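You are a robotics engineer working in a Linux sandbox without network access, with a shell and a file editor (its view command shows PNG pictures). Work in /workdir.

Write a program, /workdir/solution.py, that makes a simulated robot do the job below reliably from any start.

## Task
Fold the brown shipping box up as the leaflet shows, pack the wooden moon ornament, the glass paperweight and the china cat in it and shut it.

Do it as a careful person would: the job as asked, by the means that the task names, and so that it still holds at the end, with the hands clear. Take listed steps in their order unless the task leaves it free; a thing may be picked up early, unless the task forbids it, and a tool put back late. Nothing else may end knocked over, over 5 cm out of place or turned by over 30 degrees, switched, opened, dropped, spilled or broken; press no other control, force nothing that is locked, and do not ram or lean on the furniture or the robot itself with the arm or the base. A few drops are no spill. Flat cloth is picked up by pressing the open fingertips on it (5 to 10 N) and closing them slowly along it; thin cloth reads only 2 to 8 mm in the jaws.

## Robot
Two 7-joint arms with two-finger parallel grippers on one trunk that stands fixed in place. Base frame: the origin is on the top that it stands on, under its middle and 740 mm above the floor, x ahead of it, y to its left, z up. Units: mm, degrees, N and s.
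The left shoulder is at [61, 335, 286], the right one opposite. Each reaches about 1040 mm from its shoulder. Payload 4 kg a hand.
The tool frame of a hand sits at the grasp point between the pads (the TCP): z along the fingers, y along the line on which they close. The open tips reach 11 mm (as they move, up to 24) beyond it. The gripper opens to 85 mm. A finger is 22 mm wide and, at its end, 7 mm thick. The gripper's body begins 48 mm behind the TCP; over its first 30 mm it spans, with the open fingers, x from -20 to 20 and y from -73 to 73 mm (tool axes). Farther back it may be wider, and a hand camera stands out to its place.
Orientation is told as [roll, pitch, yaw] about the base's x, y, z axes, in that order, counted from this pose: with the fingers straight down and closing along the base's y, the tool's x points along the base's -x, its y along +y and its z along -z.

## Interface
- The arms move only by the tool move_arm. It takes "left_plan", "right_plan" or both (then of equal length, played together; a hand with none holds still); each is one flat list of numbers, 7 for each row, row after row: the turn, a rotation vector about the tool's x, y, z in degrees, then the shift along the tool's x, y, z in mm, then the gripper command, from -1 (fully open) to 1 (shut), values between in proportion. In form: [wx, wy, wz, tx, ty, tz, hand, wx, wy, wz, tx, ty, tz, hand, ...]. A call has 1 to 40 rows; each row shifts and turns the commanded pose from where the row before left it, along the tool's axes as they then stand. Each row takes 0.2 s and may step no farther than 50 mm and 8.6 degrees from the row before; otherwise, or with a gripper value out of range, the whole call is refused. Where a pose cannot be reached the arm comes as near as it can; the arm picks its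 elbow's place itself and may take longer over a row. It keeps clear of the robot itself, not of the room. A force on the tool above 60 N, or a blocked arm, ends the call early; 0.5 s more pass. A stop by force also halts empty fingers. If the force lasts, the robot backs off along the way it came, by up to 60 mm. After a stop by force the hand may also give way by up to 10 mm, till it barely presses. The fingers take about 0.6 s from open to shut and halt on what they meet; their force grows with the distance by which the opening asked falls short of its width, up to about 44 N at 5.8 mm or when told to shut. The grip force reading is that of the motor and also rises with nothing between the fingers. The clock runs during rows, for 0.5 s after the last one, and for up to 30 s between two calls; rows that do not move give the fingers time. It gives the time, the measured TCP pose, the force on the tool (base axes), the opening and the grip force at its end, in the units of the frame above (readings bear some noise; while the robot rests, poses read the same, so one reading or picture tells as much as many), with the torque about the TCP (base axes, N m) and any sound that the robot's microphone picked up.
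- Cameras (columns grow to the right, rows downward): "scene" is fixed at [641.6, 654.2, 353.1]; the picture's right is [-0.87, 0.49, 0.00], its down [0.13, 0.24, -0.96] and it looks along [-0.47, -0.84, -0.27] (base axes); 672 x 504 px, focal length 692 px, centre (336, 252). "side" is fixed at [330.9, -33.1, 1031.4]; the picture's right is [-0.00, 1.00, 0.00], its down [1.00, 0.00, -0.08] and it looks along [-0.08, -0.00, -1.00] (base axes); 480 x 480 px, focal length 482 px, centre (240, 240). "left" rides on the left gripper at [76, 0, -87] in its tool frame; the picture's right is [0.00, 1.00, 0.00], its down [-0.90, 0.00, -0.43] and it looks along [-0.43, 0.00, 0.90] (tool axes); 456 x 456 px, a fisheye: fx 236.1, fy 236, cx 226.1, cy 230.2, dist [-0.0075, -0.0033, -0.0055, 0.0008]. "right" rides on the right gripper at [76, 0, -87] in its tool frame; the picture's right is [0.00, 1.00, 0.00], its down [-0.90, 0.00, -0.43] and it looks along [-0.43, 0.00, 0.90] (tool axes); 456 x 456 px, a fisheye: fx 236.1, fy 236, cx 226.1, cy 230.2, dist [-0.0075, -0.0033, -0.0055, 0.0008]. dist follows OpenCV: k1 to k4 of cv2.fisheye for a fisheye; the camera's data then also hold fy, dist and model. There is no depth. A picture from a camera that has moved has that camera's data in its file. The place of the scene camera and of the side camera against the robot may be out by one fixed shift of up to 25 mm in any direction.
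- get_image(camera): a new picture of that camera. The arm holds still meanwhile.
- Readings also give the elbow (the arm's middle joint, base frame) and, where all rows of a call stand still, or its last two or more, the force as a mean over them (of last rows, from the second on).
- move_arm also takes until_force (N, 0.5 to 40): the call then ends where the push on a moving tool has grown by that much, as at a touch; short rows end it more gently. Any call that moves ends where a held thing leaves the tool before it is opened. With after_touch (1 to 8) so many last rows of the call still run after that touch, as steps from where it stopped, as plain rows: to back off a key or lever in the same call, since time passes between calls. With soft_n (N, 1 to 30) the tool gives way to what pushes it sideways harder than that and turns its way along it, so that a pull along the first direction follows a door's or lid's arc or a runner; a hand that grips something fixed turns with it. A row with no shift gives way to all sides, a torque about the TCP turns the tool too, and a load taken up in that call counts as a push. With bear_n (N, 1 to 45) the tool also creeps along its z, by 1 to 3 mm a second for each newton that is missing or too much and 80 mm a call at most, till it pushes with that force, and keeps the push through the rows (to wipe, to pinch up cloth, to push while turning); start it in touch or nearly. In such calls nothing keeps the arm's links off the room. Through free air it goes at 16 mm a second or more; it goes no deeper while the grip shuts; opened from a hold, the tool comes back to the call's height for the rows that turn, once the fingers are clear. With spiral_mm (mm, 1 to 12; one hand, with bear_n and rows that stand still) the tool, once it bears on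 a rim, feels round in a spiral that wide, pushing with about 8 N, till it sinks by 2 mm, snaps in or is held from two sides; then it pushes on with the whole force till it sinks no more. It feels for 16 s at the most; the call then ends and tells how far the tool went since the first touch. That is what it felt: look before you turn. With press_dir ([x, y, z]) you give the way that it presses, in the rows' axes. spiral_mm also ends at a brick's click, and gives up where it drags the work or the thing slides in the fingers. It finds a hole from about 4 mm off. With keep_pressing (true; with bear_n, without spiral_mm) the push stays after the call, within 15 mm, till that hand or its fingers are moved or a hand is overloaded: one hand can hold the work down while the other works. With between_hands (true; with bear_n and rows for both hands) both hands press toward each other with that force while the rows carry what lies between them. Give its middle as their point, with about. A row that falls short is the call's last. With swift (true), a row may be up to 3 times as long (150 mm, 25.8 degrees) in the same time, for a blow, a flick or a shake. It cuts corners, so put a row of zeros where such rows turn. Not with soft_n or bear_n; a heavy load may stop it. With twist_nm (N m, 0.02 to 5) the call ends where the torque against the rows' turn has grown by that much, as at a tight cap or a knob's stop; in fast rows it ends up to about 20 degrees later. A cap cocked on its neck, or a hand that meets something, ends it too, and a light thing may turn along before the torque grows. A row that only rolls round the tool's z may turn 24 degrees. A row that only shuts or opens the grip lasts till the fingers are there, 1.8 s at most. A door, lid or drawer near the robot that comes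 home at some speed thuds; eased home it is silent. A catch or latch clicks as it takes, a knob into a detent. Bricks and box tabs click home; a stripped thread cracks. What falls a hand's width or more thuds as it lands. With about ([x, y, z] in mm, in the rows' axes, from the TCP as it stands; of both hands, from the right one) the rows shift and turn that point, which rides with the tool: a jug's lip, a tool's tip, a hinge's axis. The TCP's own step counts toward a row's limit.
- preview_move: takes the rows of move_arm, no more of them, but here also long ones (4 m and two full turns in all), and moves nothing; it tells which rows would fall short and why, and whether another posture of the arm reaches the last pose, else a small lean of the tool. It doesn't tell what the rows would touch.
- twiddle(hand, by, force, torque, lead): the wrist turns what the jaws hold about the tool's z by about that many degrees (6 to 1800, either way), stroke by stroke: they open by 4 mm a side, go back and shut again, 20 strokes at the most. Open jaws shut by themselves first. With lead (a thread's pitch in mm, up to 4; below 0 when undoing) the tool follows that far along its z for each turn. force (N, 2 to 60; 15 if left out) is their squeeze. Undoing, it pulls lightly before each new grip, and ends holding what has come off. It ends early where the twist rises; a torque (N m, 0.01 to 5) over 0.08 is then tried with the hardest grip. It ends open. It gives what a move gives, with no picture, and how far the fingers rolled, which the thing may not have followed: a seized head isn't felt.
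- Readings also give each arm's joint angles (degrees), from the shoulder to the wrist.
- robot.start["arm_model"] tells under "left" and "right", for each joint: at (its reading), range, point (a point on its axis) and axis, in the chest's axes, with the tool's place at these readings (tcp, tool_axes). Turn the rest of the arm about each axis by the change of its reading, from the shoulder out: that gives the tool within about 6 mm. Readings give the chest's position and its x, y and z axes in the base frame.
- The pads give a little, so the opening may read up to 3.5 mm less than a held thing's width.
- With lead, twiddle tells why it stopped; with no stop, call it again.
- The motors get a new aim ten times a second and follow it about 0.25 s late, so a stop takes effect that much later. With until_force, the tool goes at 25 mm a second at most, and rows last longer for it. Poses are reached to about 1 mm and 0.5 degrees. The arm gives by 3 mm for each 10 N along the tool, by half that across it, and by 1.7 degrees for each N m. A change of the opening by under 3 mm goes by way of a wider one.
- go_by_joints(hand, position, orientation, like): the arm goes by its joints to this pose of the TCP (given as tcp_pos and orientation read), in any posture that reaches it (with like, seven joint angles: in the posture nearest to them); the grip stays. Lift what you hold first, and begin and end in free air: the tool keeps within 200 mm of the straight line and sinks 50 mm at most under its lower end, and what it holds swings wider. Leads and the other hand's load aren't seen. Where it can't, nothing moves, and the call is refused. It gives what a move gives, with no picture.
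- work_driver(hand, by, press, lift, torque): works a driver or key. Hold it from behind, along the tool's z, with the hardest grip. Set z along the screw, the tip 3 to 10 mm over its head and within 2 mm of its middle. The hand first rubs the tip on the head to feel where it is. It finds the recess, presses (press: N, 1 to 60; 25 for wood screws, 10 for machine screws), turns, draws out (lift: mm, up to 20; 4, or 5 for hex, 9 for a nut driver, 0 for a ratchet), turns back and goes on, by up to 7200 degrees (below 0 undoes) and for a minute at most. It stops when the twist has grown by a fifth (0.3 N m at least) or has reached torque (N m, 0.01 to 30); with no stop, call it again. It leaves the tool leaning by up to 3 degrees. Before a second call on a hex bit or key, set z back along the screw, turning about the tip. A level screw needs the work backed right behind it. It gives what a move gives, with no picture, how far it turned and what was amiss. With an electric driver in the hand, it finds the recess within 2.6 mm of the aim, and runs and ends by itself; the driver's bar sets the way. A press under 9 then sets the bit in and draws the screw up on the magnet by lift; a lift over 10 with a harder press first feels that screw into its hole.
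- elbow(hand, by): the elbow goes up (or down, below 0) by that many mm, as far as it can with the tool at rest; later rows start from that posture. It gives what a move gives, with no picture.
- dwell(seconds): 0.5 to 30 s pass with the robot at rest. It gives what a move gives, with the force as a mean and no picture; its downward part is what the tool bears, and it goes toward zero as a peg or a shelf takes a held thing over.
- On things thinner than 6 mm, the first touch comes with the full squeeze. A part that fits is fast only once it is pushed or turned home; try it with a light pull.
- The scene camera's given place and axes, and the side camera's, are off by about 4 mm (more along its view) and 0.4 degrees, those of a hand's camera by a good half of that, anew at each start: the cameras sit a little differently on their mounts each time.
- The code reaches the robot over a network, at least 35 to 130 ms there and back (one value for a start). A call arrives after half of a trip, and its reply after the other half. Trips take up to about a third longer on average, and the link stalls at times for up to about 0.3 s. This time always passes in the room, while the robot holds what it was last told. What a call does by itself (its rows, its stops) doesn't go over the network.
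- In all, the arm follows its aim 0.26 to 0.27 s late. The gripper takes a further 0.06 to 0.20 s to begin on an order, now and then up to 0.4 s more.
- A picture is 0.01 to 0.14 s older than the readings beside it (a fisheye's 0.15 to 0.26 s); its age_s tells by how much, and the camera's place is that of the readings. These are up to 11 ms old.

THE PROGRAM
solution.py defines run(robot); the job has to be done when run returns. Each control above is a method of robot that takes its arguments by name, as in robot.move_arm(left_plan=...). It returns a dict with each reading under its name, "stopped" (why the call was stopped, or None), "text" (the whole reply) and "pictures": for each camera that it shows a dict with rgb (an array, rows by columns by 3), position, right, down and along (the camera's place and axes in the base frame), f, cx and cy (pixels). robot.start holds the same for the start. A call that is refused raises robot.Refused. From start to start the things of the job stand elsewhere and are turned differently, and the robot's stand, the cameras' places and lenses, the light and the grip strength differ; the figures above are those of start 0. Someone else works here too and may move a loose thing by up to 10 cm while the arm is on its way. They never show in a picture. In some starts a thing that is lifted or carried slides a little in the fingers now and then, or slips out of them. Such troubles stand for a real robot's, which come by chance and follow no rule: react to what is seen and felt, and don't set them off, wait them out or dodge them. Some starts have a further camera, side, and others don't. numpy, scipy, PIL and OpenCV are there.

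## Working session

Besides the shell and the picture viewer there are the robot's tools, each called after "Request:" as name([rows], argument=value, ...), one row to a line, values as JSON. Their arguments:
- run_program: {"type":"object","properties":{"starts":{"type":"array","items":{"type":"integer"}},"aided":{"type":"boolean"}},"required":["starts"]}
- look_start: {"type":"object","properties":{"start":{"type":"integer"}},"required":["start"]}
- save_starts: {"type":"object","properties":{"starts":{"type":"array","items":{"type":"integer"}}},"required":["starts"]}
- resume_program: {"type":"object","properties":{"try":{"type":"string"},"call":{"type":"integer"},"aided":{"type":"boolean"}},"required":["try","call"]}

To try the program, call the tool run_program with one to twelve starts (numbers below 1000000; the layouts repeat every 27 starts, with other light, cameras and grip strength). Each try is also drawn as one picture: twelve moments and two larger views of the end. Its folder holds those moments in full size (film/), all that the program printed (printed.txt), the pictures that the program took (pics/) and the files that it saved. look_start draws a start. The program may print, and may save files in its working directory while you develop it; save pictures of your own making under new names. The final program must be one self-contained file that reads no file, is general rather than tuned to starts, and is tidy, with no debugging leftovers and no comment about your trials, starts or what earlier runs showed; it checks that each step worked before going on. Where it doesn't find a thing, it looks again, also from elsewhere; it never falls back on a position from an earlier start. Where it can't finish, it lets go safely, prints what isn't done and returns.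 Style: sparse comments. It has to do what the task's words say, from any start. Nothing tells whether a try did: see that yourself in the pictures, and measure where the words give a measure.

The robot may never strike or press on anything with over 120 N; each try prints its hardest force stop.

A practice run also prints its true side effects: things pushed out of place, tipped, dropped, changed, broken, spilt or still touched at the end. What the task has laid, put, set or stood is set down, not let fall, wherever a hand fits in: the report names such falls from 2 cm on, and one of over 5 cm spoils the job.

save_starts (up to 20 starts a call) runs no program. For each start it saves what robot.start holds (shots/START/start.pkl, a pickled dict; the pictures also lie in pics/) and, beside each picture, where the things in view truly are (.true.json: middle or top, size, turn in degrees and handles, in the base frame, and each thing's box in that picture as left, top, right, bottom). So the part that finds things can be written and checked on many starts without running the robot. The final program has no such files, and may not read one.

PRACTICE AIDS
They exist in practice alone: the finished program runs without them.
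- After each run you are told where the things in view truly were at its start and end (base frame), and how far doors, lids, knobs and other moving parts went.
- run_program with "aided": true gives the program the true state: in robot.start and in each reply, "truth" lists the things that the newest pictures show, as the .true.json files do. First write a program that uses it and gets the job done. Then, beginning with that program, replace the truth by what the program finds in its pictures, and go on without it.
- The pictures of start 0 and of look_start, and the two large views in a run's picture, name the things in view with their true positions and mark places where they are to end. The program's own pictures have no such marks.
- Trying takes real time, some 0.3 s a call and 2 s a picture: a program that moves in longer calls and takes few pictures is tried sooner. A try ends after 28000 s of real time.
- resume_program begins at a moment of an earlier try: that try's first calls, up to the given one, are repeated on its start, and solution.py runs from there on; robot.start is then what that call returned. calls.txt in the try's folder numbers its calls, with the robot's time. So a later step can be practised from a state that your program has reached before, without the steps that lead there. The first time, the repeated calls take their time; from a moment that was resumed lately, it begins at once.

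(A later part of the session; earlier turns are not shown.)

```bash
cd /workdir; sed -n 1,420p src/g_steps.py
```

```text
# The steps

HOVER = 110


def holding(spots, card):
    ways = styles(spot=spots, yaw=any_yaw(90), lean=leans(20))
    return Role(ways, lambda way: [reach_to((*way.spot, z), way.yaw, way.lean) for z in (HOVER, 3)], card, bears=True)


class Step:
    """A step of the job. The working hand makes the fold while the other holds the box down.

    Subclasses give the name, the crease angles that result, the ways of each hand and the motion.
    """
    result, help, press, hold_height, gap, hover = {}, None, 42, 3, 0, HOVER
    former, finished = None, False
    footing = np.array([(x, y, 0) for x in (-60, 60) for y in (-50, 50)], float)

    def prepare(self, before):
        """Works out the card's shapes during the step, from its shape before."""
        self.before, self.after = before, before.folded(self.result)
        inside = vec(*product(range(-80, 81, 40), (-60, 0, 60), [10]))
        clouds = np.array([shape.cloud() for shape in (before, *self.shapes())])
        rising = clouds[:, clouds[..., 2].max(0) > 8].reshape(-1, 3)
        self.swept = np.unique(np.vstack([inside, np.maximum(rising, (-999, -999, 10))]), axis=0)

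    def shapes(self):
        return [self.before, self.after]

    def card_except(self, *names):
        return self.before.folded(dict.fromkeys(names, 0)).raised()

    @cached_property
    def hands_apart(self):
        if not self.help:
            return AMPLE
        (work, a), (helper, b) = (hand_at(role.p, role.axes, role.gap) for role in (self.work, self.help))
        return np.array([apart(way[:, None, None], a, helper, b).min((0, 2)) for way in work])

    def courses(self, plan):
        """The key poses of the two hands, in the box's frame."""
        path, held = self.path(plan.work), self.help and self.hold_pose(plan.help)
        return [raised_to(path[0], self.hover), *path], [raised_to(held, HOVER), shifted(held, -15 * UP)] if held else []

    def hold_pose(self, way):
        return reach_to((*way.spot, self.hold_height), way.yaw, way.lean)

    def consider(self, job):
        """Takes in whatever else than the box the step depends on."""

    def attempt(self, job):
        """One go at the step. Returns whether the pictures then show it done."""
        plan = arrange(self, job.box, job.room, job.arms)
        job.note('plan', step=self.name, plan=plan)
        if min(plan.margin, setting(self, job.box, job.room)) < LEAST:
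            raise Trouble('there is no room for it')
        self.work.costs[self.work.ways.index(plan.work)] += 4
        if not job.begin(plan, *([job.box.pose(pose) for pose in course] for course in self.courses(plan)), self.gap):
            raise Trouble('the arms would not reach')
        self.finished = False
        try:
            self.perform(job, plan)
            job.box, self.finished = job.box.folded(self.result), True
        except Trouble as trouble:
            print(f'While {self.name}: {trouble}.')
        job.lift_hands(plan.side)
        job.locate(job.look())
        return self.done(job)

    def set_back(self, job):
        """After a failure, whether the step that this one builds on has come undone."""
        return self.former and not self.former.done(job)

    def perform(self, job, plan):
        worker, helper = job.arms[plan.side], job.arms[-plan.side]
        if self.help:
            job.hold(helper, self.hold_pose(plan.help), self.press)
        self.motion(job, worker, plan.work)

    def role(self, ways, card):
        def whole(path):
            return [raised_to(path[0], self.hover), *path, raised_to(path[-1], HOVER)]

        return Role(ways, lambda way: whole(self.path(way)), card, self.gap)


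class Crease(Step):
    """Catches a flat panel by its edge, lifts it and bends it far enough to stay at its angle."""

    def __init__(self, name, panel, middle, width, offsets, bend, rest, spots):
        self.name, self.panel, self.width, self.bend, self.offsets, self.spots = name, panel, width, bend, offsets, spots
        self.result = self.at(rest)
        self.frame = Frame(*middle, bearing(vec(*PANELS[panel][2])))
        self.footing = self.frame.point([(-100, 0, 0), *((width + 28, along, 0) for along in offsets)])

    def at(self, angle):
        """The crease angles with the panel at this one. Ears that hang on it get splayed by the table."""
        return {self.panel: angle} | {name: -30 * (angle > 50) for name, panel in PANELS.items() if panel[0] == self.panel}

    def shapes(self):
        return [self.before.folded(self.at(angle)) for angle in (45, 90, self.bend)]

    @cached_property
    def work(self):
        ways = styles(along=self.offsets, yaw={0: 0, 180: .5}, tilt=tilts(12, 22))
        return self.role(ways, self.before.raised())

    @cached_property
    def help(self):
        spots = {tuple(self.frame.point([*spot, 0])[:2]): cost for spot, cost in self.spots.items()}
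        return holding(spots, np.vstack([shape.raised() for shape in self.shapes()]))

    def pose(self, way, out, z, lean=6):
        return self.frame.pose(reach_to((out, way.along, z), way.yaw, (-lean, way.tilt), (-11, 0)))

    def path(self, way):
        end = self.width * cosd(self.bend)
        return [self.pose(way, self.width + 9, 0), self.pose(way, .7 * self.width, .7 * self.width),
                self.pose(way, end, 25, 0), self.pose(way, end, 15, 0)]

    def motion(self, job, arm, way):
        w, k, angle = self.width, self.width / 45.5, job.box.angles[self.panel]
        outward = job.box.axes @ self.frame.axes[:, 0]
        ground = beyond = 0

        def stroke(*points):
            job.move(arm, *[job.box.pose(self.pose(way, out + beyond, z + ground, *lean)) for out, z, *lean in points])

        if angle < 22:
            ground = job.touch(arm, job.box.pose(self.pose(way, w + 9, 0)))
            out = w - 13
            stroke((w + 4, -.5), (w - .5, -1), (w - 6.5, -1.5), (out, -2))
            for _ in range(3):
                lack = 21 - arm.force @ outward
                if lack > 2:
                    out -= min(8, lack)
                    stroke((out, -2))
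            give = arm.lag @ outward
            beyond = out + give - w
            job.note('edge', beyond=beyond, give=give, ground=ground, force=arm.force @ outward)
            if arm.force @ outward < 13 or not -16 < beyond < 8:
                raise Trouble('the finger missed the edge')
            stroke(*[(w * cosd(t) - give * share, w * sind(t) - 2) for t, share in
                     ((3, 1), (6, 1), (10, 1), (14, 1), (18, 1), (22, 1), (26, .95), (31, .85), (36, .75), (42, .6))])
        else:
            stroke((w * cosd(angle) + 14, 60, 3), (w * cosd(angle) + 12, min(29 * k, w * sind(angle) - 10), 3))
        stroke(*[(out * k, 29 * k, lean) for out, lean in ((19, 5), (14, 4), (9, 2), (4, 0), (-2, 0))
                 if out * k < w * cosd(angle) + 10])
        if self.bend > 135:
            out, z = -.85 * w - 10, w * sind(self.bend) + 1
            stroke(*[(u * k, v * k, 0) for u, v in ((-9, 30), (-17, 30), (-27, 28), (-38, 24))],
                   *[(out, max(z, v * k), 0) for v in (20, 13, 0)])
            job.dwell(6)
            stroke(*[(u * k, v * k, 0) for u, v in ((-36, 26), (-23, 34), (-9, 38), (6, 38), (21, 38))])
        else:
            job.dwell(1)
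            stroke(*[(out, 24, 0) for out in (6, 12, 20, 30, 40)])

    def done(self, job):
        job.choose([self.at(angle) for angle in range(0, 125, 5)])
        return job.box.angles[self.panel] > (74 if self.bend > 135 else 28)


class Ear(Step):
    """Sweeps one of the side walls' ears round into the box."""
    press = 15

    def __init__(self, name, panel, across, end):
        self.name, self.panel, self.across, self.end, self.result = name, panel, across, end, {panel: 90}

    def shapes(self):
        return [self.before.folded({self.panel: angle}) for angle in (-35, 30, 90, 150)]

    @cached_property
    def work(self):
        # A hand that leans onto the ear's top edge tips the wall, and the ear then digs into the card below.
        away = {lean: cost for lean, cost in leans(14, 26).items() if toward(15) * (self.across, self.end) @ lean >= 0}
        return self.role(styles(yaw={0: 0, 90: 1, 180: 0, 270: 1}, lean=away), self.card_except(self.panel))

    @cached_property
    def help(self):
        spots = {(x, y): abs(x) / 40 for x, y in ((0, 220), (-55, 190), (55, 190), (0, -150), (-60, -150), (60, -150))}
        return holding(spots | {(0, -self.end * 30): 1}, np.vstack([shape.raised() for shape in self.shapes()]))

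    def pose(self, way, angle, clear):
        along, behind = vec(-self.across * sind(angle), self.end * cosd(angle)), vec(self.across * cosd(angle), self.end * sind(angle))
        half = np.abs(vec(*behind, 0) @ down(way.yaw)[:, :2]) @ (11, 4.6)
        slant = min(0, behind @ way.lean) * -.3
        spot = vec(self.across * 100, self.end * 73.4) + 40 * along + (1.5 + half + slant + clear) * behind
        return reach_to((*spot, 9 + norm(vec(*way.lean)) / 7), way.yaw, way.lean)

    def beside_wall(self, way, x):
        return reach_to((self.across * x, self.end * 58, 35), way.yaw, way.lean, (-self.across * (4.6 if way.yaw % 180 else 11), 0))

    def path(self, way):
        return [*(self.pose(way, angle, 0) for angle in (-50, 20, 90, 150)), self.beside_wall(way, 123)]

    def motion(self, job, arm, way):
        first = min(job.box.angles[self.panel], 40) - 12

        def stroke(angles, clear):
            job.move(arm, *[job.box.pose(self.pose(way, angle, clear)) for angle in angles])

        start = job.box.pose(self.pose(way, first, 10))
        job.move(arm, raised_to(start, 65), raised_to(start, 30), start, step=20, rest=0)
        stroke(np.linspace(first + 5, max(30, first + 10), 5), -1)
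        job.note('ear', force=job.box.axes.T @ arm.force)
        if norm(arm.force) > 7:
            stroke([15, 0], 6)
            raise Trouble('the ear caught on the card')
        stroke(np.linspace(45, 150, 9), -1)
        job.dwell(3)
        stroke(np.linspace(150, 80, 5), 2)
        # The wall has given way outward, and only an upright one will stop the front.
        outside, upright = (job.box.pose(self.beside_wall(way, x)) for x in (123, 94.5))
        job.move(arm, raised_to(arm.aim, 65), raised_to(outside, 65), outside, upright, step=20)
        job.note('upright', force=job.box.axes.T @ arm.force)
        job.dwell(1.5)
        job.move(arm, outside, step=10)

    def done(self, job):
        return job.measure(self.panel, range(-50, 111, 10)) > 66


def on_front(angles, reach=44):
    """Where a point of the inner wall is, this far from the rim, as the front's three creases bend: y and z."""
    slopes, lengths = np.cumsum(angles), vec(45, 6.7, reach)
    return vec(-76.5 - lengths @ cosd(slopes), lengths @ sind(slopes))


FRONTS = [dict(front=front, rim=rim, inner=inner) for front in (0, 12, 25, 38, 52)
          for rim, inner in ((1, 1), (20, 1), (42, 2), (45, 13), (55, 25), (58, 45), (75, 2), (75, 35), (95, 10))]


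class FrontUp(Step):
    """One open finger lifts the front's free edge by friction, so that the other gets under it and raises it."""
    name, result, gap = 'raising the front', {'front': 44, 'rim': 2, 'inner': 1}, WIDE
    footing = np.array([(-90, -205, 0), (90, -205, 0), (0, 60, 0)], float)

    def shapes(self):
        return [self.before.folded({'front': angle}) for angle in (20, 50, 95)]

    @cached_property
    def work(self):
        return self.role(styles(hand={1: 0, -1: 0}, yaw={-90: 0, 90: .5}, lean={0: 0, 10: 4}), ())

    @cached_property
    def help(self):
        spots = {(0, 50): 0, (-40, 50): 1, (40, 50): 1, (0, 25): 0, (-45, 20): 1, (45, 20): 1}
        return holding(spots, np.vstack([shape.raised() for shape in self.shapes()]))

    @staticmethod
    def pose(way, finger, y, z, roll=0, skew=0):
        k = way.hand
        pose = reach_to((0, 0, z), way.yaw, (-k * roll, way.lean), (finger * k * 45.5, 11), OPEN_TIP)
        return Frame(k * (43 + finger * 45.5), y, k * skew).pose(pose)

    def path(self, way):
        return [self.pose(way, 1, -183, 0, -1, 4), self.pose(way, 1, -163, 18, 8, 2), self.pose(way, -1, -140, 50), self.pose(way, -1, -76, 68)]

    def motion(self, job, arm, way):
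        def stroke(*poses, spin=8):
            job.move(arm, *[job.box.pose(self.pose(way, *pose)) for pose in poses], spin=spin)

        def edge(angles, push, drop=0):
            return on_front(angles) + (push + 1.2, ground - drop)

        ground, y = job.touch(arm, job.box.pose(self.pose(way, 1, -183, 0, -1, 4))), -174
        stroke(*[(1, u, ground - .3, -1, 4) for u in (-180, -177, y)])
        while arm.force @ job.box.axes[:, 1] > -4 and y < -161:
            y += 2
            stroke((1, y, ground - .3, -1, 4))
        force = -arm.force @ job.box.axes[:, 1]
        push, drop = y + 171 + (9 - force) / 1.35, 91 * sind(8)
        job.note('front edge', y=y, force=force, push=push, ground=ground)
        if abs(ground) > 2.5 or force < 2.5:
            raise Trouble('the finger missed the edge')
        stroke((1, *edge((0, 0, 0), push, 1), -1, 4), *[(1, *edge((t, t, t), push), -1, 4) for t in (2, 4, 6)])
        stroke((1, *edge((6, 6, 6), push), 8, 4), spin=5)
        stroke((1, *edge((6, 6, 6), push), 8, 0), (-1, *edge((6, 6, 6), push, drop), 8, -3), spin=2)
        # The edge sticks to the finger, so the push has to ease as it rises, or the rim buckles in place of the front.
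        stroke((-1, *edge((10, 9, 8), push - 1, drop), 4, -3), (-1, *edge((15, 11, 10), push - 2.5, drop), 0, -2),
               *[(-1, *edge((t, 12, 10), push - eased, drop)) for t, eased in ((22, 4), (30, 5), (40, 6), (50, 6), (60, 6))])
        stroke((-1, -88, 74), (-1, -76, 68))
        job.dwell(3)
        stroke((-1, -100, 68), (-1, -135, 60), (-1, -165, 55), (-1, -180, 60))

    def done(self, job):
        job.choose(FRONTS)
        return job.box.angles['front'] + job.box.angles['rim'] / 2 > 20


class RollOver(Step):
    """Stands the front up and bends its rim and inner wall over the ears, so that their creases take a set."""
    name, result, press, hover = 'rolling the front over', {'front': 52, 'rim': 55, 'inner': 25}, 28, 120
    footing = np.array([(0, -195, 0), (0, 60, 0)], float)

    def shapes(self):
        return [self.before, self.before.folded({'front': 92, 'rim': 30, 'inner': 5}), self.before.folded({'front': 90, 'rim': 90})]

    @cached_property
    def work(self):
        return self.role(styles(x={0: 0, 15: 1.5, -15: 1.5}, yaw={-90: 0, 90: .5}, tilt=tilts(12, 24)), ())

    @cached_property
    def help(self):
        # Held behind the back's crease, the floor may tip up.
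        spots = {(0, 58): 0, (-40, 55): 1, (40, 55): 1, (0, 100): 18}
        return holding(spots, np.vstack([shape.raised() for shape in self.shapes()]))

    @staticmethod
    def pose(way, y, z, lean=0):
        return reach_to((way.x, y, z), way.yaw, (way.tilt, lean))

    def path(self, way):
        return [self.pose(way, -186, 8), self.pose(way, -80, 84), self.pose(way, -30, 68),
                self.pose(way, -28, 35, 12), self.pose(way, -46, 15, 12)]

    def motion(self, job, arm, way):
        def stroke(*points, lean=12, step=6, **options):
            job.move(arm, *[job.box.pose(self.pose(way, *point, lean)) for point in points], step=step, **options)
            job.note('roll', at=points[-1], force=job.box.axes.T @ arm.force)

        stroke((-186, 8), lean=0, step=25)
        stroke((-126, 8), lean=0, until_force=2.5)
        radius = -88 - job.box.local(tip_of(arm.pose))[1]
        arc = [(-88 - radius * cosd(t), 8 + max(.9 * radius, 30) * sind(t)) for t in range(10, 91, 10)]
        stroke(*arc, (-87, 82), (-73, 84), (-59, 80), (-51, 75), (-44, 71), (-37, 69), (-30, 68), lean=0, step=20)
        # The edge now lies under the fingertip, which draws the front back off the ears.
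        stroke((-31, 67), (-34, 63), (-36, 58), (-36, 50))
        for point in (-35, 42), (-35, 35), (-36, 28), (-39, 22), (-44, 18):
            stroke(point)
            if norm(arm.force) > 20:
                break
        job.dwell(2)
        stroke((-30, point[1] + 10), (-30, 55))

    def done(self, job):
        job.choose(FRONTS)
        return job.box.angles['front'] > 30 and job.box.angles['rim'] > 32


class LockFront(RollOver):
    """Takes the inner wall down with one finger, squeezes it to the front and presses the rim till the tabs are home."""
    name, result, gap = 'locking the front', {'front': 89, 'rim': 89, 'inner': 90}, 42
    footing = Step.footing

    @cached_property
    def work(self):
        return self.role(styles(x={0: 0, 15: 1, -15: 1}, yaw={0: 0, 180: 0}, tilt=tilts(12, 24)), ())

    def pose(self, way, y, z, lean=0, gap=gap):
        """By the inner finger's pad."""
        return reach_to((way.x, y, z + abs(way.tilt) / 5), way.yaw, (way.tilt, lean), (0, gap / 2))

    def path(self, way):
        return [self.pose(way, -135, 12, -14), self.pose(way, -80, 50, -14), self.pose(way, -39, 35),
                self.pose(way, -50, 5), self.pose(way, -68, 5, 0, 9)]

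    def motion(self, job, arm, way):
        def stroke(*points, lean=0, step=8):
            job.move(arm, *[job.box.pose(self.pose(way, *point, lean, max(arm.opening, 9))) for point in points], step=step)
            job.note('roll', at=points[-1], force=job.box.axes.T @ arm.force, gap=arm.gap)
            if norm(arm.force) > 26:
                raise Trouble('the inner wall jammed')

        stroke((-135, 12), (-122, 12), (-105, 26), (-86, 34), lean=-14, step=15)
        job.dwell(1)
        # The outer finger runs lower, so it stands the front up again before the inner one gets to the edge.
        stroke((-86, 46), (-80, 49.5), (-62, 49.5), lean=-14)
        stroke((-48, 49), (-38, 47), lean=-14)
        stroke((-39, 35))
        stroke((-40, 26), (-43, 18))
        stroke((-46, 11), (-49, 5))
        for arm.opening, y, z in ((36, -53, 4.5), (28, -57, 4.5), (0, -68, 5.5), (0, -68, 5.5)):
            stroke((y, z))
        if arm.gap > 12:
            stroke((-68, 11), step=2)
        squeezed = arm.gap < 12
        job.grip(arm, 22 if squeezed else self.gap)
        job.lift(arm, 70)
        if not squeezed:
            raise Trouble('the inner wall would not come to the front')
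        arm.opening = 0
        job.touch(arm, job.box.pose(reach_to((way.x, -73, 48 + abs(way.tilt) / 5), way.yaw, (way.tilt, 0))), above=10)
        for _ in range(7):
            if arm.force[2] < 22:
                job.move(arm, shifted(arm.aim, -3 * UP))
        job.note('rim', z=tip_of(arm.pose)[2], force=arm.force, clicks=job.clicks)

    def done(self, job):
        if job.choose([self.result, *FRONTS]) or job.clicks < 2:
            return False
        job.box = job.box.folded(self.result)
        return True


class LiftLid(Step):
    """Lifts the lid by its flap till the back's crease takes a set, so that a finger can get under its edge."""
    name, result, press, gap = 'lifting the lid', {'back': 8}, 25, 30

    def shapes(self):
        return [self.before.folded({'back': angle}) for angle in (0, 18, 36)]

    @cached_property
    def work(self):
        return self.role(styles(x={0: 0, 35: 1, -35: 1}, yaw={0: 0, 180: 0}, tilt=tilts(14, 28)), ())

    @cached_property
    def help(self):
        return holding({(0, -20): 0, (-35, -20): .5, (35, -20): .5}, np.vstack([shape.raised() for shape in self.shapes()]))

    @staticmethod
    def pose(way, angle):
        p, axes = reach_to((way.x, 261, 20), way.yaw, (way.tilt, -8), end=14 * UP)
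        hinge = vec(way.x, 76.5, 1.5)
        return hinge + turn(X, angle) @ (p - hinge) * (1 + angle / 1500), turn(X, .9 * angle) @ axes

    def path(self, way):
```

```bash
cd /workdir; sed -n 420,800p src/g_steps.py
```

```text
    def path(self, way):
        return [self.pose(way, 0), self.pose(way, 36), self.pose(way, 16)]

    def motion(self, job, arm, way):
        def stroke(angles):
            job.move(arm, *[job.box.pose(self.pose(way, angle)) for angle in angles])

        start = job.box.pose(self.pose(way, min(job.box.angles['back'], 12) / 2))
        job.move(arm, raised_to(start, 70), start, step=15, rest=0)
        job.grip(arm, 0)
        if 1 < arm.gap < 7:
            stroke(range(4, 37, 4))
            job.dwell(3)
            stroke(range(32, 15, -4))
        held = 1 < arm.gap < 7
        job.grip(arm, self.gap)
        job.move(arm, shifted(arm.aim, -55 * arm.aim[1][:, 2]))
        if not held:
            raise Trouble('the fingers missed the flap')

    def done(self, job):
        return self.finished


def lid_edge(way, angle, lean, length=189, drop=15):
    """A closed hand behind the far edge of the lid, with the back and lid raised as one."""
    y, z = vec(76.5, 1.5 - drop) + toward(angle, length)
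    return reach_to((way.x, y, max(z, 4 + abs(way.tilt) / 12)), way.yaw, (way.tilt, lean), (0, -11))


class BackUp(LiftLid):
    """Pushes the back up from behind. The hand leans outward, so that the lid's edge rides up the fingers."""
    name, result, gap = 'raising the back', {'back': 41}, 0

    def shapes(self):
        return [self.before.folded({'back': angle}) for angle in (8, 30, 60, 90)]

    @cached_property
    def work(self):
        return self.role(styles(x={0: 0, 35: 1, -35: 1}, yaw={90: 0, -90: 4}, tilt=tilts(14, 28), lean={16: 0, 7: 5}), ())

    @staticmethod
    def pose(way, angle):
        return lid_edge(way, angle, max(way.lean, (angle - 40) / 3.4), 187 - way.lean / 2.3, 19)

    def path(self, way):
        return [shifted(self.pose(way, 5), 24 * Y), self.pose(way, 50), self.pose(way, 94)]

    def motion(self, job, arm, way):
        def stroke(*poses):
            job.move(arm, *[job.box.pose(pose) for pose in poses], step=30)

        stroke(self.path(way)[0], *[self.pose(way, t) for t in (5, 7, 10, 13, 17, 23, 30, 40, 50, 60, 70, 80, 88, 94)])
        job.dwell(5)
        stroke(*[self.pose(way, t) for t in (80, 70, 60, 50, 40, 32)], shifted(self.pose(way, 32), vec(0, 25, 70)))

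    def done(self, job):
        return job.measure('back', range(0, 71, 5)) > 28

    def set_back(self, job):
        return job.box.angles['back'] < 20


class Carry(Step):
    """Takes an ornament and sets it down elsewhere. The hand keeps its lean, so the ornament stays upright."""
    gap, LEANS = 70, tilts(12, 24, 34, 44)

    @staticmethod
    def grasp(frame, yaw, lean, z):
        return frame.pose(reach_to((0, 0, z + 13 + abs(lean) / 7), yaw, toward(yaw, lean), end=10 * UP))

    def setting_down(self, frame, yaws, **options):
        return Role(styles(yaw=yaws, lean=self.LEANS), lambda way: [self.grasp(frame, way.yaw, way.lean, z) for z in (65, 3)],
                    gap=self.gap, **options)

    def consider(self, job):
        """Finds each arm's best grasp for each lean, with the ornament where it now stands."""
        place, turns = self.ornament.place, self.ornament.turns
        if place:
            skews = {yaw: abs(wrap(yaw * 360 / turns)) * turns / 360 * (turns > 10) for yaw in range(0, 360, 15)}
            ways = styles(yaw={yaw: min(skew / 4, 9) for yaw, skew in skews.items() if skew < 20 or turns > 90}, lean=dict.fromkeys(self.LEANS, 0))
            role = Role(ways, lambda way: [self.grasp(place, way.yaw, way.lean, z) for z in (85, 0)], gap=self.gap, with_box=False)
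            job.update_room(self.ornament)
            self.grasps = {}
            for side, arm in job.arms.items():
                rated = role.rate(side, None, job.room, arm)
                order = (rated.margins - rated.costs).argsort()
                best = {role.ways[k].lean: (role.ways[k].yaw, rated.margins[k] - role.ways[k].cost) for k in order}
                self.grasps[side] = {lean: yaw for lean, (yaw, _) in best.items()}
                self.work.limits[side] = vec(*[best[way.lean][1] for way in self.work.ways])
            job.update_room()

    def approach(self, job):
        """Brings an open hand over the ornament, as often as it turns out to stand elsewhere."""
        ornament = self.ornament
        for _ in range(4):
            expected = ornament.place or job.search(ornament)
            self.consider(job)
            plan = arrange(self, job.box, job.room, job.arms)
            job.note('carry', plan=plan, yaw=plan.margin > LEAST and self.grasps[plan.side][plan.work.lean])
            if plan.margin < LEAST:
                raise Trouble('no hand can get at it')
            arm, yaw = job.arms[plan.side], self.grasps[plan.side][plan.work.lean]
            arm.opening = 78
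            over = self.grasp(expected, yaw, plan.work.lean, 85)
            drop = self.grasp(self.goal(job), plan.work.yaw, plan.work.lean, 65)
            job.travel({job.arms[-plan.side]: job.clear_of(arm, between(over, [drop], 150, 40) + [over]), arm: over})
            place = job.sight(ornament, job.look(arm))
            if place and norm(place.origin - expected.origin) < 20:
                turned = wrap((place.yaw - expected.yaw) * 360 / ornament.turns) * ornament.turns / 360
                if abs(turned) < 16:
                    return plan, Frame(*place.origin[:2], expected.yaw + turned * (ornament.turns > 10) + yaw)
        raise Trouble('it was not where it was last seen')

    def take(self, job, arm, spot, lean):
        ornament = self.ornament
        job.move(arm, self.grasp(spot, 0, lean, 42), step=25)
        if not job.sight(ornament, job.look(arm)) or norm(ornament.place.origin - spot.origin) > 9:
            raise Trouble('it was moved')
        if job.move(arm, self.grasp(spot, 0, lean, 0), step=5, until_force=5):
            raise Trouble('a finger came down on something')
        job.grip(arm, 0)
        job.note('grasp', gap=arm.gap, force=arm.force)
        if not ornament.width - 7 < arm.gap < 62:
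            raise Trouble('the fingers missed it')
        arm.carrying, arm.source = True, self.grasp(spot, 0, lean, 16)
        job.update_room(ornament)
        job.move(arm, arm.source, step=8)

    def attempt(self, job):
        job.outlook = None
        plan, spot = self.approach(job)
        arm, way = job.arms[plan.side], plan.work

        def setting(z):
            return self.grasp(self.goal(job), way.yaw, way.lean, z + 3)

        try:
            self.take(job, arm, spot, way.lean)
            width = arm.gap
            for _ in range(3):
                job.travel({arm: setting(62)})
                if arm.gap < width - 8:
                    raise Trouble('it slipped out of the fingers')
                if job.locate(job.look()) < 10:
                    break
            job.move(arm, setting(62), setting(22), step=15, rest=1)
            job.move(arm, setting(-8), step=3, until_force=2.5)
            job.note('set', z=arm.pose[0][2] - setting(0)[0][2], gap=arm.gap)
            self.ornament.place, arm.carrying = self.goal(job).inner(0, 0, way.yaw + self.ornament.place.yaw - spot.yaw), False
            job.grip(arm, width + 12)
            job.move(arm, setting(20), setting(100), step=20)
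        except Trouble as trouble:
            print(f'While {self.name}: {trouble}.')
            if arm.carrying and arm.gap < 25:
                self.ornament.place = Frame(*tip_of(arm.pose)[:2], 0)
            job.put_down(arm)
            job.lift(arm, HOVER)
        with suppress(Trouble):
            job.locate(job.look())
        done = bool(self.ornament.place and job.sight(self.ornament, job.views)) and self.done(job)
        job.update_room()
        return done


class SetAside(Carry):
    """Takes an ornament out of the way of the folding."""

    def __init__(self, ornament, spot):
        self.name, self.ornament, self.spot = f'setting the {ornament.name} aside', ornament, Frame(*spot, 0)
        self.work = self.setting_down(self.spot, any_yaw(45), with_box=False)

    def goal(self, job):
        return self.spot

    def done(self, job):
        return norm(self.ornament.place.origin - self.spot.origin) < 40


class Pack(Carry):
    def __init__(self, ornament):
        self.name, self.ornament = f'packing the {ornament.name}', ornament

    @cached_property
    def work(self):
        slot = self.ornament.slot
        return self.setting_down(Frame(*slot, 0), any_yaw(180 if abs(slot[0]) > 20 else 90), card=self.before.raised())

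    def goal(self, job):
        """The spot nearest to its own that the packed ornaments leave free."""
        others = [other.packed_at for other in job.ornaments if other.packed_at]
        slots = vec(*product(range(-60, 61, 4), range(-22, 39, 6)))
        room = np.min([np.full(len(slots), 62), *(norm(slots - other) for other in others)], 0)
        return job.box.inner(*slots[(room - norm(slots - self.ornament.slot) / 20).argmax()], 0)

    def done(self, job):
        x, y = job.box.local(self.ornament.place.origin)[:2]
        if abs(x) < 70 and -40 < y < 52:
            self.ornament.packed_at = x, y
        return bool(self.ornament.packed_at)


class Preclose(Step):
    """Bends the lid over the box, up to where its wings would meet the sides, so that its crease takes a set."""
    name, result, press, hold_height, hover = 'creasing the lid', {'back': 49, 'lid': 28}, 20, 48, 170

    def shapes(self):
        return [self.before, self.before.folded({'back': 80}), self.before.folded({'back': 90, 'lid': 50})]

    @cached_property
    def work(self):
        return self.role(styles(x={0: 0, 30: 1, -30: 1}, yaw={90: 0, -90: 4}, tilt=tilts(14, 28)), ())

    @cached_property
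    def help(self):
        ways = styles(x={0: 0, 45: .5, -45: .5}, yaw={-90: 0}, tilt=tilts(15, 28), lean={-4: 2, -12: 0, -22: 1})
        return Role(ways, lambda way: [raised_to(self.hold_pose(way), HOVER), self.hold_pose(way)])

    def hold_pose(self, way):
        return reach_to((way.x, -74, 48), way.yaw, (way.tilt, way.lean), (0, 11))

    @staticmethod
    def on_lid(way, slope):
        return reach_to((way.x, 78 - 120 * cosd(slope) + 1.5 * sind(slope), 46.5 + 120 * sind(slope) + 1.5 * cosd(slope)),
                        way.yaw, (way.tilt, 15), (0, -11))

    def path(self, way):
        return [shifted(lid_edge(way, 30, 0), 14 * Y), lid_edge(way, 70, 12), self.on_lid(way, 80), self.on_lid(way, 40)]

    def motion(self, job, arm, way):
        def stroke(*poses):
            job.move(arm, *[job.box.pose(pose) for pose in poses])

        stroke(self.path(way)[0], *[lid_edge(way, t, t / 6) for t in (40, 50, 60, 70, 80)],
               *[self.on_lid(way, slope) for slope in (95, 85, 75, 65, 55, 48, 43, 39)])
        job.dwell(6)
        stroke(*[self.on_lid(way, slope) for slope in (45, 55, 65, 75, 85, 95, 105)], lid_edge(way, 60, 10),
               shifted(lid_edge(way, 60, 10), vec(0, 20, 60)))

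    def done(self, job):
        job.choose([{}, *({'back': back, 'lid': lid} for back in (35, 48) for lid in range(0, 51, 7))])
        return job.box.angles['back'] + job.box.angles['lid'] > 58


AJAR = [{'back': back, 'lid': lid, 'wing+': 52, 'wing-': 52} for back, lid in ((46, 26), (48, 45), (62, 45))]


class TuckWings(Step):
    """Both hands squeeze the wings in and carry the lid down till the wings are inside the walls."""
    name, result, hover = 'tucking the wings in', {'back': 76, 'lid': 76, 'wing+': 88, 'wing-': 88}, 190
    TILT = -20

    def shapes(self):
        return [self.before, self.before.folded({'back': 75, 'lid': 45}), self.after]

    def hand(self, across):
        return self.role(styles(across={across: 0}, yaw={0: 0, 180: 0}, tilt=tilts(16, 30)), ())

    work = cached_property(lambda self: self.hand(1))
    help = cached_property(lambda self: self.hand(-1))

    @staticmethod
    def pose(way, back, lid, half, depth, tilt, lean):
        slope, k = back + lid, way.across
        y, z = vec(76.5, 1.5) + toward(back, 45) + toward(slope, 92) + toward(slope + 90, depth)
        p, axes = reach_to((0, 0, 0), way.yaw, (lean * k, 0), (-11 * k, 0))
        pitch = turn(X, -np.clip(tilt + way.tilt, -36, 36))
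        return vec(k * half, y, z) + pitch @ p, pitch @ axes

    def path(self, way):
        return [self.pose(way, 47, 26, 138, 0, self.TILT, 3), self.pose(way, 47, 26, 92, 17, self.TILT, 14),
                self.pose(way, 80, 45, 95, 17, -5, 14), self.pose(way, 90, 74, 95, 17, 0, 14), self.pose(way, 90, 74, 115, 17, 0, 14)]

    def courses(self, plan):
        return [[raised_to(self.path(way)[0], self.hover), *self.path(way)] for way in (plan.work, plan.help)]

    def perform(self, job, plan):
        ways = {job.arms[plan.side]: plan.work, job.arms[-plan.side]: plan.help}
        back, lid, tilt = job.box.angles['back'], job.box.angles['lid'], self.TILT
        wing = min(job.box.angles['wing+'], job.box.angles['wing-'], 50) - 5

        def stroke(*points, step=45):
            job.play({arm: between(arm.aim, [job.box.pose(self.pose(way, *point)) for point in points], step) for arm, way in ways.items()})
            job.note('tuck', at=points[-1], forces=[job.box.axes.T @ arm.force for arm in ways])

        def depth(angle):
            return 15 - 37.4 * (1 - sind(angle))

        stroke((back, lid, 108 + 37.4 * cosd(wing), depth(wing), tilt, 3), step=20)
        stroke(*[(back, lid, 96 + 37.4 * cosd(t) - 3.5 * k, depth(t), tilt, 3)
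                 for k, t in zip(np.linspace(0, 1, 9), np.linspace(wing, 90, 9))])
        half = 91
        stroke((back, lid, half, 17, tilt, 14))
        for _ in range(2):
            half = 93.5 - np.mean([way.across * arm.lag @ job.box.axes[:, 0] for arm, way in ways.items()])
            stroke((back, lid, half, 17, tilt, 14))
        if min(way.across * arm.force @ job.box.axes[:, 0] for arm, way in ways.items()) < 2:
            stroke((back, lid, 135, 10, tilt, 8))
            raise Trouble('the fingers missed the wings')
        stroke(*[(back + (90 - back) * k, lid + (48 - lid) * k, half, 17, tilt * (1 - k), 14) for k in np.linspace(0, 1, 15)[1:]])
        for angle in (54, 60, 66, 74):
            stroke((90, angle - 3, half, 17, 0, 14), (90, angle, half, 17, 0, 14))
            if sum(arm.force[2] for arm in ways) > 14:
                break
        stroke(*[(90, angle, out, 17, 0, 14) for out in (96, 102, 115)])

    def done(self, job):
        return job.choose([self.result, *AJAR]) == 0 and self.finished


class Shut(Step):
    """Presses the lid home with one finger, while the other holds the flap back till it is inside the front."""
    name, result, hover, gap = 'shutting the lid', {'back': 90, 'lid': 91}, 150, 45

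    @cached_property
    def work(self):
        return self.role(styles(x={0: 0, 25: 1, -25: 1}, yaw={0: 0, 180: 0}, tilt=tilts(12, 24)), ())

    def pose(self, way, y, z):
        """By the front finger's pad."""
        return reach_to((way.x, y + self.gap / 2, z + abs(way.tilt) / 5), way.yaw, (way.tilt, 0), end=21.5 * UP)

    def path(self, way):
        return [self.pose(way, -76, 120), self.pose(way, -55, 45)]

    def motion(self, job, arm, way):
        def stroke(*points):
            for point in points:
                job.move(arm, job.box.pose(self.pose(way, *point)), step=8)
                job.note('shut', at=point, force=job.box.axes.T @ arm.force)
                if norm(arm.force) > 14:
                    return False
            return True

        job.move(arm, job.box.pose(self.pose(way, -76, 110)), step=20, rest=0)
        if not stroke((-76, 82), (-56, 78), (-53, 70), (-53, 61)):
            raise Trouble('the flap would not go in')
        stroke((-60, 85), (-45, 85), (-45, 60), (-45, 52), (-45, 47), (-45, 43))
        if arm.pose[0][2] > job.box.pose(self.pose(way, -45, 49))[0][2]:
            raise Trouble('the lid would not go down')
        job.dwell(3)
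        job.move(arm, shifted(arm.aim, 25 * UP), step=5)

    def done(self, job):
        return job.choose([self.after.angles, self.before.angles, *AJAR]) == 0 and self.finished


def chain(*steps):
    for former, step in zip(steps, steps[1:]):
        step.former = former
    return [[step] for step in steps]


def all_steps(things):
    """The job's steps, in groups within which the order is free."""
    floor = {(x, y): (159 + x) / 25 + abs(y) / 40 for x in (-159, -125, -99) for y in (0, 45, -45)}
    lid = {(-140, 0): 0, (-140, -45): 1, (-140, 35): 1, (-110, -50): 2, (-110, 35): 2}
    walls = [Crease(f'folding the {name} side up', 'side' + tag, (99 * s, 0), 45.5, {0: 0, 35: 2, -35: 2}, 156, 87, floor)
             for name, tag, s in (('right', '+', 1), ('left', '-', -1))]
    ears = [Ear(f'folding the {name} {end} ear in', f'{end} ear{tag}', s, e)
            for end, e in (('front', -1), ('back', 1)) for name, tag, s in (('right', '+', 1), ('left', '-', -1))]
    wings = [Crease(f'creasing the {name} wing', 'wing' + tag, (94.6 * s, 207), 37.4, {0: 0, 20: 1.5, -20: 1.5}, 92, 46,
                    {(u, v * s): cost for (u, v), cost in lid.items()}) for name, tag, s in (('right', '+', 1), ('left', '-', -1))]
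    flap = Crease('creasing the flap', 'flap', (0, 264.6), 38.4, {0: 0, 40: 1, -40: 1}, 171, 98,
                  {(-125, 0): 0, (-125, 45): 1, (-125, -45): 1})
    groups = [walls, ears, *chain(FrontUp(), RollOver(), LockFront()), wings + [flap], *chain(LiftLid(), BackUp()),
              *([Pack(thing)] for thing in things), *chain(Preclose(), TuckWings(), Shut())]
    shape = Box(0, 0, 0)
    for group in groups:
        before, shape = shape, shape.folded({name: angle for step in group for name, angle in step.result.items()})
        for step in group:
            step.prepare(shape.folded({name: before.angles[name] for name in step.result}))
    return groups
```

```bash
cd /workdir; cat dev/patch.py; cat dev/mock.py; cat dev/mk.sh; cat lg.sh res.sh; cat dev/sb.py
```

```text
# ---- development only ----
import pickle as _pickle, time as _time, builtins as _builtins, traceback as _tb
_LOG = open('log.txt', 'a')
_TRACE = open('trace.txt', 'a')
_B = 'brown shipping box'
_SHORT = {'right side':'RS','left side':'LS','right front ear':'RFE','left front ear':'LFE','right back ear':'RBE','left back ear':'LBE','front wall':'FW','wall top':'WT','inner wall':'IW','back wall':'BW','lid':'LID','lid flap':'FL','right lid wing':'RW','left lid wing':'LW'}
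_MINE = dict(zip(['side+','side-','front ear+','front ear-','back ear+','back ear-','front','rim','inner','back','lid','flap','wing+','wing-'], _SHORT.values()))
_S = SimpleNamespace(truth={}, calls=0, time=0, looks=0, job=None)
def _take(r):
    t = r.get('truth') or ()
    for x in (t['things'] if isinstance(t, dict) else t): _S.truth[x['name']] = x
def _fmt(v):
    if isinstance(v, Box): return '[%.0f %.0f %.1f' % tuple(v.place) + ''.join(f' {k}={v.angles[n]:.0f}' for n, k in _MINE.items() if abs(v.angles[n]) > .7) + ']'
    if isinstance(v, Frame): return '[%.0f %.0f %.0f]' % (*v.origin[:2], v.yaw)
    if isinstance(v, SimpleNamespace): return '{' + ' '.join(f'{k}={_fmt(x)}' for k, x in vars(v).items() if k != 'cost') + '}'
    if isinstance(v, (float, np.floating)): return f'{v:.2f}' if abs(v) < 1 else f'{v:.1f}' if abs(v) < 60 else f'{v:.0f}'
    if isinstance(v, (tuple, list, np.ndarray)): return '(' + ','.join(f'{x:.0f}' if isinstance(x, (float, np.floating)) else _fmt(x) for x in v) + ')'
    return str(v)
def _log(*a):
    _LOG.write(f'#{_S.calls} {_S.time:.0f}s ' + ' '.join(map(str, a)) + '\n'); _LOG.flush()
def print(*a):
    _log('PRINT', *a); _builtins.print(*a)
def _true():
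    t = _S.truth.get(_B)
    if not t: return ''
    H = {_SHORT[n[19:]]: u['now'] for n, u in _S.truth.items() if n.startswith(_B) and 'now' in u and n[19:] in _SHORT}
    return 'TRUE [%.0f %.0f %.1f' % (*t['centre'][:2], t['yaw']) + (f" tilt={t['tilt']}" if t['tilt'] else '') + ''.join(f' {k}={H[k]:.0f}' for k in _SHORT.values() if abs(H.get(k, 0)) > .7) + ']'
def _note(self, tag, **k):
    extra = ''
    if tag in ('locate', 'tuck', 'roll', 'push', 'rim', 'shut', 'survey', 'upright'): extra = _true()
    if tag == 'sight' and k['name'] in _S.truth: t = _S.truth[k['name']]; extra = f"TRUE {t['centre']} {t['yaw']} {t['tilt']}"
    _log(tag, *[f'{n}={_fmt(v)}' for n, v in k.items()], extra)
Job.note = _note
_call = Hands.call
def _logged_call(self, control, **a):
    r = _call(self, control, **a)
    _S.job = self; _S.calls += control != 'preview_move' or 1; _S.time = r.get('time_s', _S.time)
    _take(r)
    if 'left_tcp_pos' in r and control != 'get_image':
        _TRACE.write(repr([_S.calls, control] + [[r[f'{n}_{k}'] for k in ('tcp_pos', 'orientation', 'elbow', 'joint angles', 'contact_force', 'finger_gap')] for n in ('left', 'right')]) + '\n'); _TRACE.flush()
    if r.get('stopped') and 'changed by as much' not in r['stopped']: _log('STOP', r['stopped'])
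    for l in r['text'].split('\n'):
        if l.startswith('heard') or (re.search('short|reach', l) and not re.search('stopped|every row is in reach', l) and max([m for _, m in shortfalls({'text': l})] or [99]) > 3): _log(control, l[:260])
    return r
Hands.call = _logged_call
_look = Hands.look
def _saved_look(self, *arms):
    views = _look(self, *arms); _S.looks += 1
    pics = [(dict(v.lens, rgb=cv2.imencode('.png', v.lens['rgb'])[1]), [a.name for a in self.arms.values() if a.camera is v.camera][0], v.camera.mount, np.r_[v.camera.table, v.camera.card], np.packbits(v.clear)) for v in views]
    box = self.box and (self.box.place, self.box.angles)
    _pickle.dump(dict(pics=pics, box=box, truth=dict(_S.truth), call=_S.calls, poses={a.name: a.pose for a in self.arms.values()}), open('look%03d.pkl' % _S.calls, 'wb'))
    return views
Hands.look = _saved_look
def _saved_attempt(step, self):
    state = dict(box=(self.box.place, self.box.angles), step=step.name, clicks=self.clicks, cams={s: (a.camera.mount, np.r_[a.camera.table, a.camera.card]) for s, a in self.arms.items()},
                 things=[(o.place and (*o.place.origin[:2], o.place.yaw), o.packed_at) for o in self.ornaments], arms={s: (a.aim, a.opening, a.pressing) for s, a in self.arms.items()})
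    _pickle.dump(state, open('state%03d.pkl' % _S.calls, 'wb'))
    ok = type(step)._attempt(step, self); _log('DONE' if ok else 'FAILED', step.name, _fmt(self.box), _true()); return ok
for _c in (Step, Carry): _c._attempt, _c.attempt = _c.attempt, _saved_attempt
_survey = Job.survey
def _saved_survey(self):
    _survey(self)
    self.note('survey', box=self.box, front=self.room.front, things=[o.place for o in self.ornaments], true=[_S.truth.get(o.name, {}).get('centre', ()) for o in self.ornaments])
    _pickle.dump(dict(things=np.clip(self.room.things / 2 + 20, 0, 255).astype(np.uint8), off=40, rear=self.room.rear, front=self.room.front, box=self.box.place, ornaments=[o.place and (*o.place.origin[:2], o.place.yaw) for o in self.ornaments]), open('room.pkl', 'wb'))
Job.survey = _saved_survey
_run = run
def run(robot):
    _take(robot.start)
    try: _run(robot)
    except Exception: _log('CRASH', _tb.format_exc()); raise
    _log('END', _true(), 'cpu', round(_time.process_time()))
_all_steps = all_steps
def all_steps(things):
    return _all_steps(things)[:globals().get('GROUPS')]
"""Kinematic dry run of the planner on saved surveys: python3 mock.py 29 35"""
from tv import *
G=use('a_base','b_model','c_sight','d_room','e_robot','f_plan','g_steps','h_job'); globals().update(G)
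np.set_printoptions(precision=0,suppress=True,linewidth=200)
import os
def fmt(v):
    if isinstance(v,SimpleNamespace): return '{'+' '.join(f'{k}={fmt(x)}' for k,x in vars(v).items() if k!='cost')+'}'
    if isinstance(v,(float,np.floating)): return f'{v:.0f}'
    if isinstance(v,(tuple,list,np.ndarray)): return '('+','.join(fmt(x) for x in v)+')'
    return str(v)
class Mock(Job):
    def __init__(s,start):
        import glob; s.saved=(sorted(glob.glob(f'/workdir/runs/*_start{start}/room.pkl')) or [0])[-1] if start>=54 else 0
        D,T=sv.load(48 if s.saved else start); s.start=start
        super().__init__(SimpleNamespace(start=D[-1][2])); s.rows=0; s.worst={}; s.quiet=set(); s.log=[]
    def survey(s):
        if s.saved:
            R=pickle.load(open(s.saved,'rb')); s.box=Box(*R['box']); s.room.things=R['things'].astype(np.float32)*2-R.get('off',0); s.room.front=R['front']; s.room.rear=R.get('rear',-150)
            for o,p in zip(s.ornaments,R['ornaments']): o.place=p and Frame(*p)
            for a in s.arms.values(): a.aim=a.pose=reach_to((300,110*a.side,330),-170*a.side); a.elbow=elbow_of(arm_at(a.side,*a.pose,0)[0])
            s.update_room(); s.trail=[s.box]; s.spots=[o.place.origin for o in s.ornaments if o.place]; return
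        V,T,cams=survey_views(G,s.start); t=T['brown shipping box']; s.box=Box(*t['centre'][:2],t['yaw']); learn_colours(V,s.box)
        for o in s.ornaments: o.place=Frame(*T[o.name]['centre'][:2],T[o.name]['yaw'])
        if os.environ.get('AWAY'):
            s.room.map(V,s.box,[o.place.origin for o in s.ornaments])
            for o,p in zip(s.ornaments,eval(os.environ['AWAY'])): o.place=Frame(*p,0)
            s.update_room()
        else: s.room.map(V,s.box,[o.place.origin for o in s.ornaments])
        s.trail=[s.box]; s.spots=[o.place.origin for o in s.ornaments]
    def note(s,tag,**k):
        if tag in ('plan','options','slide','carry'): s.log.append(f'{tag} '+' '.join(fmt(v) for v in k.values()) if tag!='slide' or '-v' in sys.argv else f"slide   {fmt(k['stop'])} m{k['plan'].margin:.0f}")
        if tag in('plan','carry'): s.step=k.get('step',len(s.log)); s.margins=getattr(s,'margins',[])+[round(k['plan'].margin)]
        if tag=='slide': s.trail.append(s.box.moved(k['stop']))
    def play(s,paths,rest=2,**o):
        n=max(map(len,paths.values())); s.rows+=n+rest+3
        for a,p in paths.items():
            for (u,A),(v,B) in zip([a.aim]+p,p): assert norm(v-u)<50 and norm(twist(A,B))<8.6,(norm(v-u),norm(twist(A,B)))
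            m,C,r=s.room.margin(a.side,*stacked(p),a.gap); b=s.arms[-a.side]
            if b not in paths: m=np.minimum(m,apart(C,r,*b.spheres()))
            key=getattr(s,'step','-')
            if m.min()<-12 and '-v' in sys.argv: k=m.argmin(); d=s.room.distance(C[k])-r; s.log.append(f'LOW {a.name} {m.min():.0f} at {fmt(tip_of(p[k]))} {k}/{len(p)} room {d.min():.0f}@{d.argmin()} slack {arm_at(a.side,*p[k],0)[2]:.0f} {sys._getframe(1).f_code.co_name} {sys._getframe(2).f_code.co_name}')
            s.worst[key]=min(s.worst.get(key,99),m.min())
            a.aim=a.pose=p[-1]; a.elbow=elbow_of(arm_at(a.side,*a.pose,0)[0]); a.gap=a.opening if not a.carrying else a.gap
        return False
    def touch(s,a,pose,**k): s.move(a,pose); return 0
    def grip(s,a,g):
        a.opening=g; a.gap=g or (46 if tip_of(a.aim)[2]<15 else 3)
    def dwell(s,t): s.rows+=5*t
    def routes(s,legs,card):
        r=super().routes(legs,card)
        if not r and '-v' in sys.argv: s.log.append('NOROUTE '+' '.join(f'{a.name} {fmt(as_state(a.side,a.aim))}->{fmt(as_state(a.side,p))}' for a,p in legs))
        return r
    def reaches(s,p): return True
    def raise_elbow(s,a): pass
    def look(s,*a): return []
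    def locate(s,v,far=False): return 0
    def sight(s,o,v): return o.place
def _perform(step,s,plan):
    w,h=s.arms[plan.side],s.arms[-plan.side]
    if isinstance(step,TuckWings): s.play({a:between(a.aim,[s.box.pose(p) for p in step.path(y)]) for a,y in ((w,plan.work),(h,plan.help))}); return
    if step.help: s.move(h,s.box.pose(step.hold_pose(plan.help)))
    s.move(w,*[s.box.pose(p) for p in step.path(plan.work)])
for c in (Crease,Ear,FrontUp,RollOver,LockFront,LiftLid,BackUp,Preclose,TuckWings,Shut): c.perform=_perform; c.done=lambda s,j:True
if __name__=='__main__':
    verbose='-v' in sys.argv
    for st in [int(a) for a in sys.argv[1:] if a!='-v']:
        t0=time.time(); j=Mock(st); G['Job']=lambda r:j; print('==',st,st%27); run(None)
        if verbose: print('\n'.join(j.log))
        else: print('\n'.join(l for l in j.log if l.startswith(('options','slide'))).replace('\nslide  ',' >')[:1200])
        from plot import plot; cv2.imwrite(f'/tmp/mock{st}.png',plot(G,j.room,j.trail,j.spots,f'{st} L{st%27}'))
        print('margins',j.margins); print('worst',[round(v) for v in j.worst.values()],'rows',j.rows,'cpu',round(time.time()-t0))
# usage: mk.sh starts... ; runs the dry run on two CPUs
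cd /workdir/dev; export OMP_NUM_THREADS=1 OPENBLAS_NUM_THREADS=1
echo "$@" | tr ' ' '\n' | xargs -P2 -I{} sh -c 'timeout 500 python3 -u mock.py {} > /tmp/mock{}.txt 2>&1'
for s in "$@"; do grep -v ' ()$' /tmp/mock$s.txt | sed 's/^options //; s/folding the //; s/creasing the //' | cut -c1-170 | uniq; done
# usage: lg.sh RUN FROM TO [drop pattern] [width]
cd /workdir; awk -v a=$2 -v b=$3 '{n=substr($1,2)+0; if (n>=a && n<=b) print}' runs/$1*/log.txt | grep -v "every row" | grep -v -E "${4:-locate|choose}" | sed -E 's/plan=\{score=[^ ]* //; s/ (RS|LS|RFE|LFE|RBE|LBE)=(8[4-9]|9[0-3])//g; s/(folding|creasing) the //' | sed -E "s/(left|right) hand (would fall short|out of reach, approached as far as the arm can): row [0-9, ]+/\1/; s/ \(1 is at the shoulder\)//; s/another posture of the arm reaches the last pose/other/" | cut -c1-${5:-190}
# usage: res.sh RUN CALL NGROUPS [experiment file]
cd /workdir; python3 build.py patch resume $4 >/dev/null; echo "RESUME = ('$1', $2, $3)" >> solution.py
from tr import *
import re
from collections import defaultdict
S=defaultdict(list)
for d in sorted(sum([glob.glob(f'/workdir/runs/{p}*') for p in sys.argv[1:]],[])):
    run=d.split('/')[-1]; T=load(run); L=[(int(l.split()[0][1:]),re.sub(r'.*?(plan step=|slide|carry)','',re.sub(r'(plan=|place=).*','',l.strip())) or l.split()[2]) for l in open(d+'/log.txt') if re.search(' (plan|slide|carry) ',l)]
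    M={}
    for k,(c,arms) in T.items():
        s=[(n,l) for n,l in L if n<=k]
        if c=='move_arm' and s:
            for b in arms:
                if b.p[2]<100: M[s[-1]]=min(M.get(s[-1],99),abs(b.q[5]))
    for (n,l),m in M.items(): S[l.strip()[-22:] or 'slide/carry'].append(m)
for l,v in S.items(): v=np.array(v); print(l.ljust(24),len(v),'<8:',(v<8).sum(),'<12:',(v<12).sum(),'<16:',(v<16).sum(),'<20',(v<20).sum())
```

```bash
cd /workdir; ls runs/077_start93 runs/080_start93 | head -50; grep -n -i "block\|Looking\|While\|Stopped" runs/077_start93/printed.txt | head -20; cat runs/080_start93/printed.txt | tail -20
```

```text
runs/077_start93:
calls.txt
film
film.png
log.txt
look010.pkl
look015.pkl
look019.pkl
look023.pkl
look028.pkl
look037.pkl
look046.pkl
look057.pkl
look063.pkl
look077.pkl
look096.pkl
look1003.pkl
look1010.pkl
look1019.pkl
look1028.pkl
look1042.pkl
look105.pkl
look1051.pkl
look1058.pkl
look1067.pkl
look1082.pkl
look1091.pkl
look1101.pkl
look1110.pkl
look1120.pkl
look1126.pkl
look1130.pkl
look1135.pkl
look1144.pkl
look1153.pkl
look117.pkl
look1185.pkl
look1193.pkl
look1202.pkl
look123.pkl
look136.pkl
look144.pkl
look150.pkl
look163.pkl
look173.pkl
look179.pkl
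look192.pkl
look202.pkl
look208.pkl
look221.pkl
1:While lifting the lid: stopped in row 11 (left hand): the arm was blocked (upper arm on something outside); the commanded pose is now the measured one.
2:Looking again, as stopped in row 4 (left hand): the arm was blocked; the commanded pose is now the measured one.
3:While packing the glass paperweight: the box is not where it was.
4:Looking again, as a finger came down on the wall.
5:Looking again, as a finger came down on the wall.
6:Looking again, as a finger came down on the wall.
7:While tucking the wings in: the fingers missed the wings.
8:Looking again, as the box was moved.
9:While tucking the wings in: the fingers missed the wings.
10:While tucking the wings in: the fingers missed the wings.
11:While tucking the wings in: the fingers missed the wings.
12:While creasing the lid: the box has shifted.
13:Looking again, as the box is not where it was.
14:While tucking the wings in: the fingers missed the wings.
15:Stopped, as repeated tries failed. Not done: tucking the wings in, shutting the lid.
Looking again, as the box was moved.
While lifting the lid: stopped in row 1 (left hand): the arm was blocked (upper arm on something outside); the commanded pose is now the measured one.
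While lifting the lid: the fingers missed the flap.
While lifting the lid: the fingers missed the flap.
While lifting the lid: the fingers missed the flap.
While lifting the lid: the fingers missed the flap.
TROUBLE repeated tries failed
```

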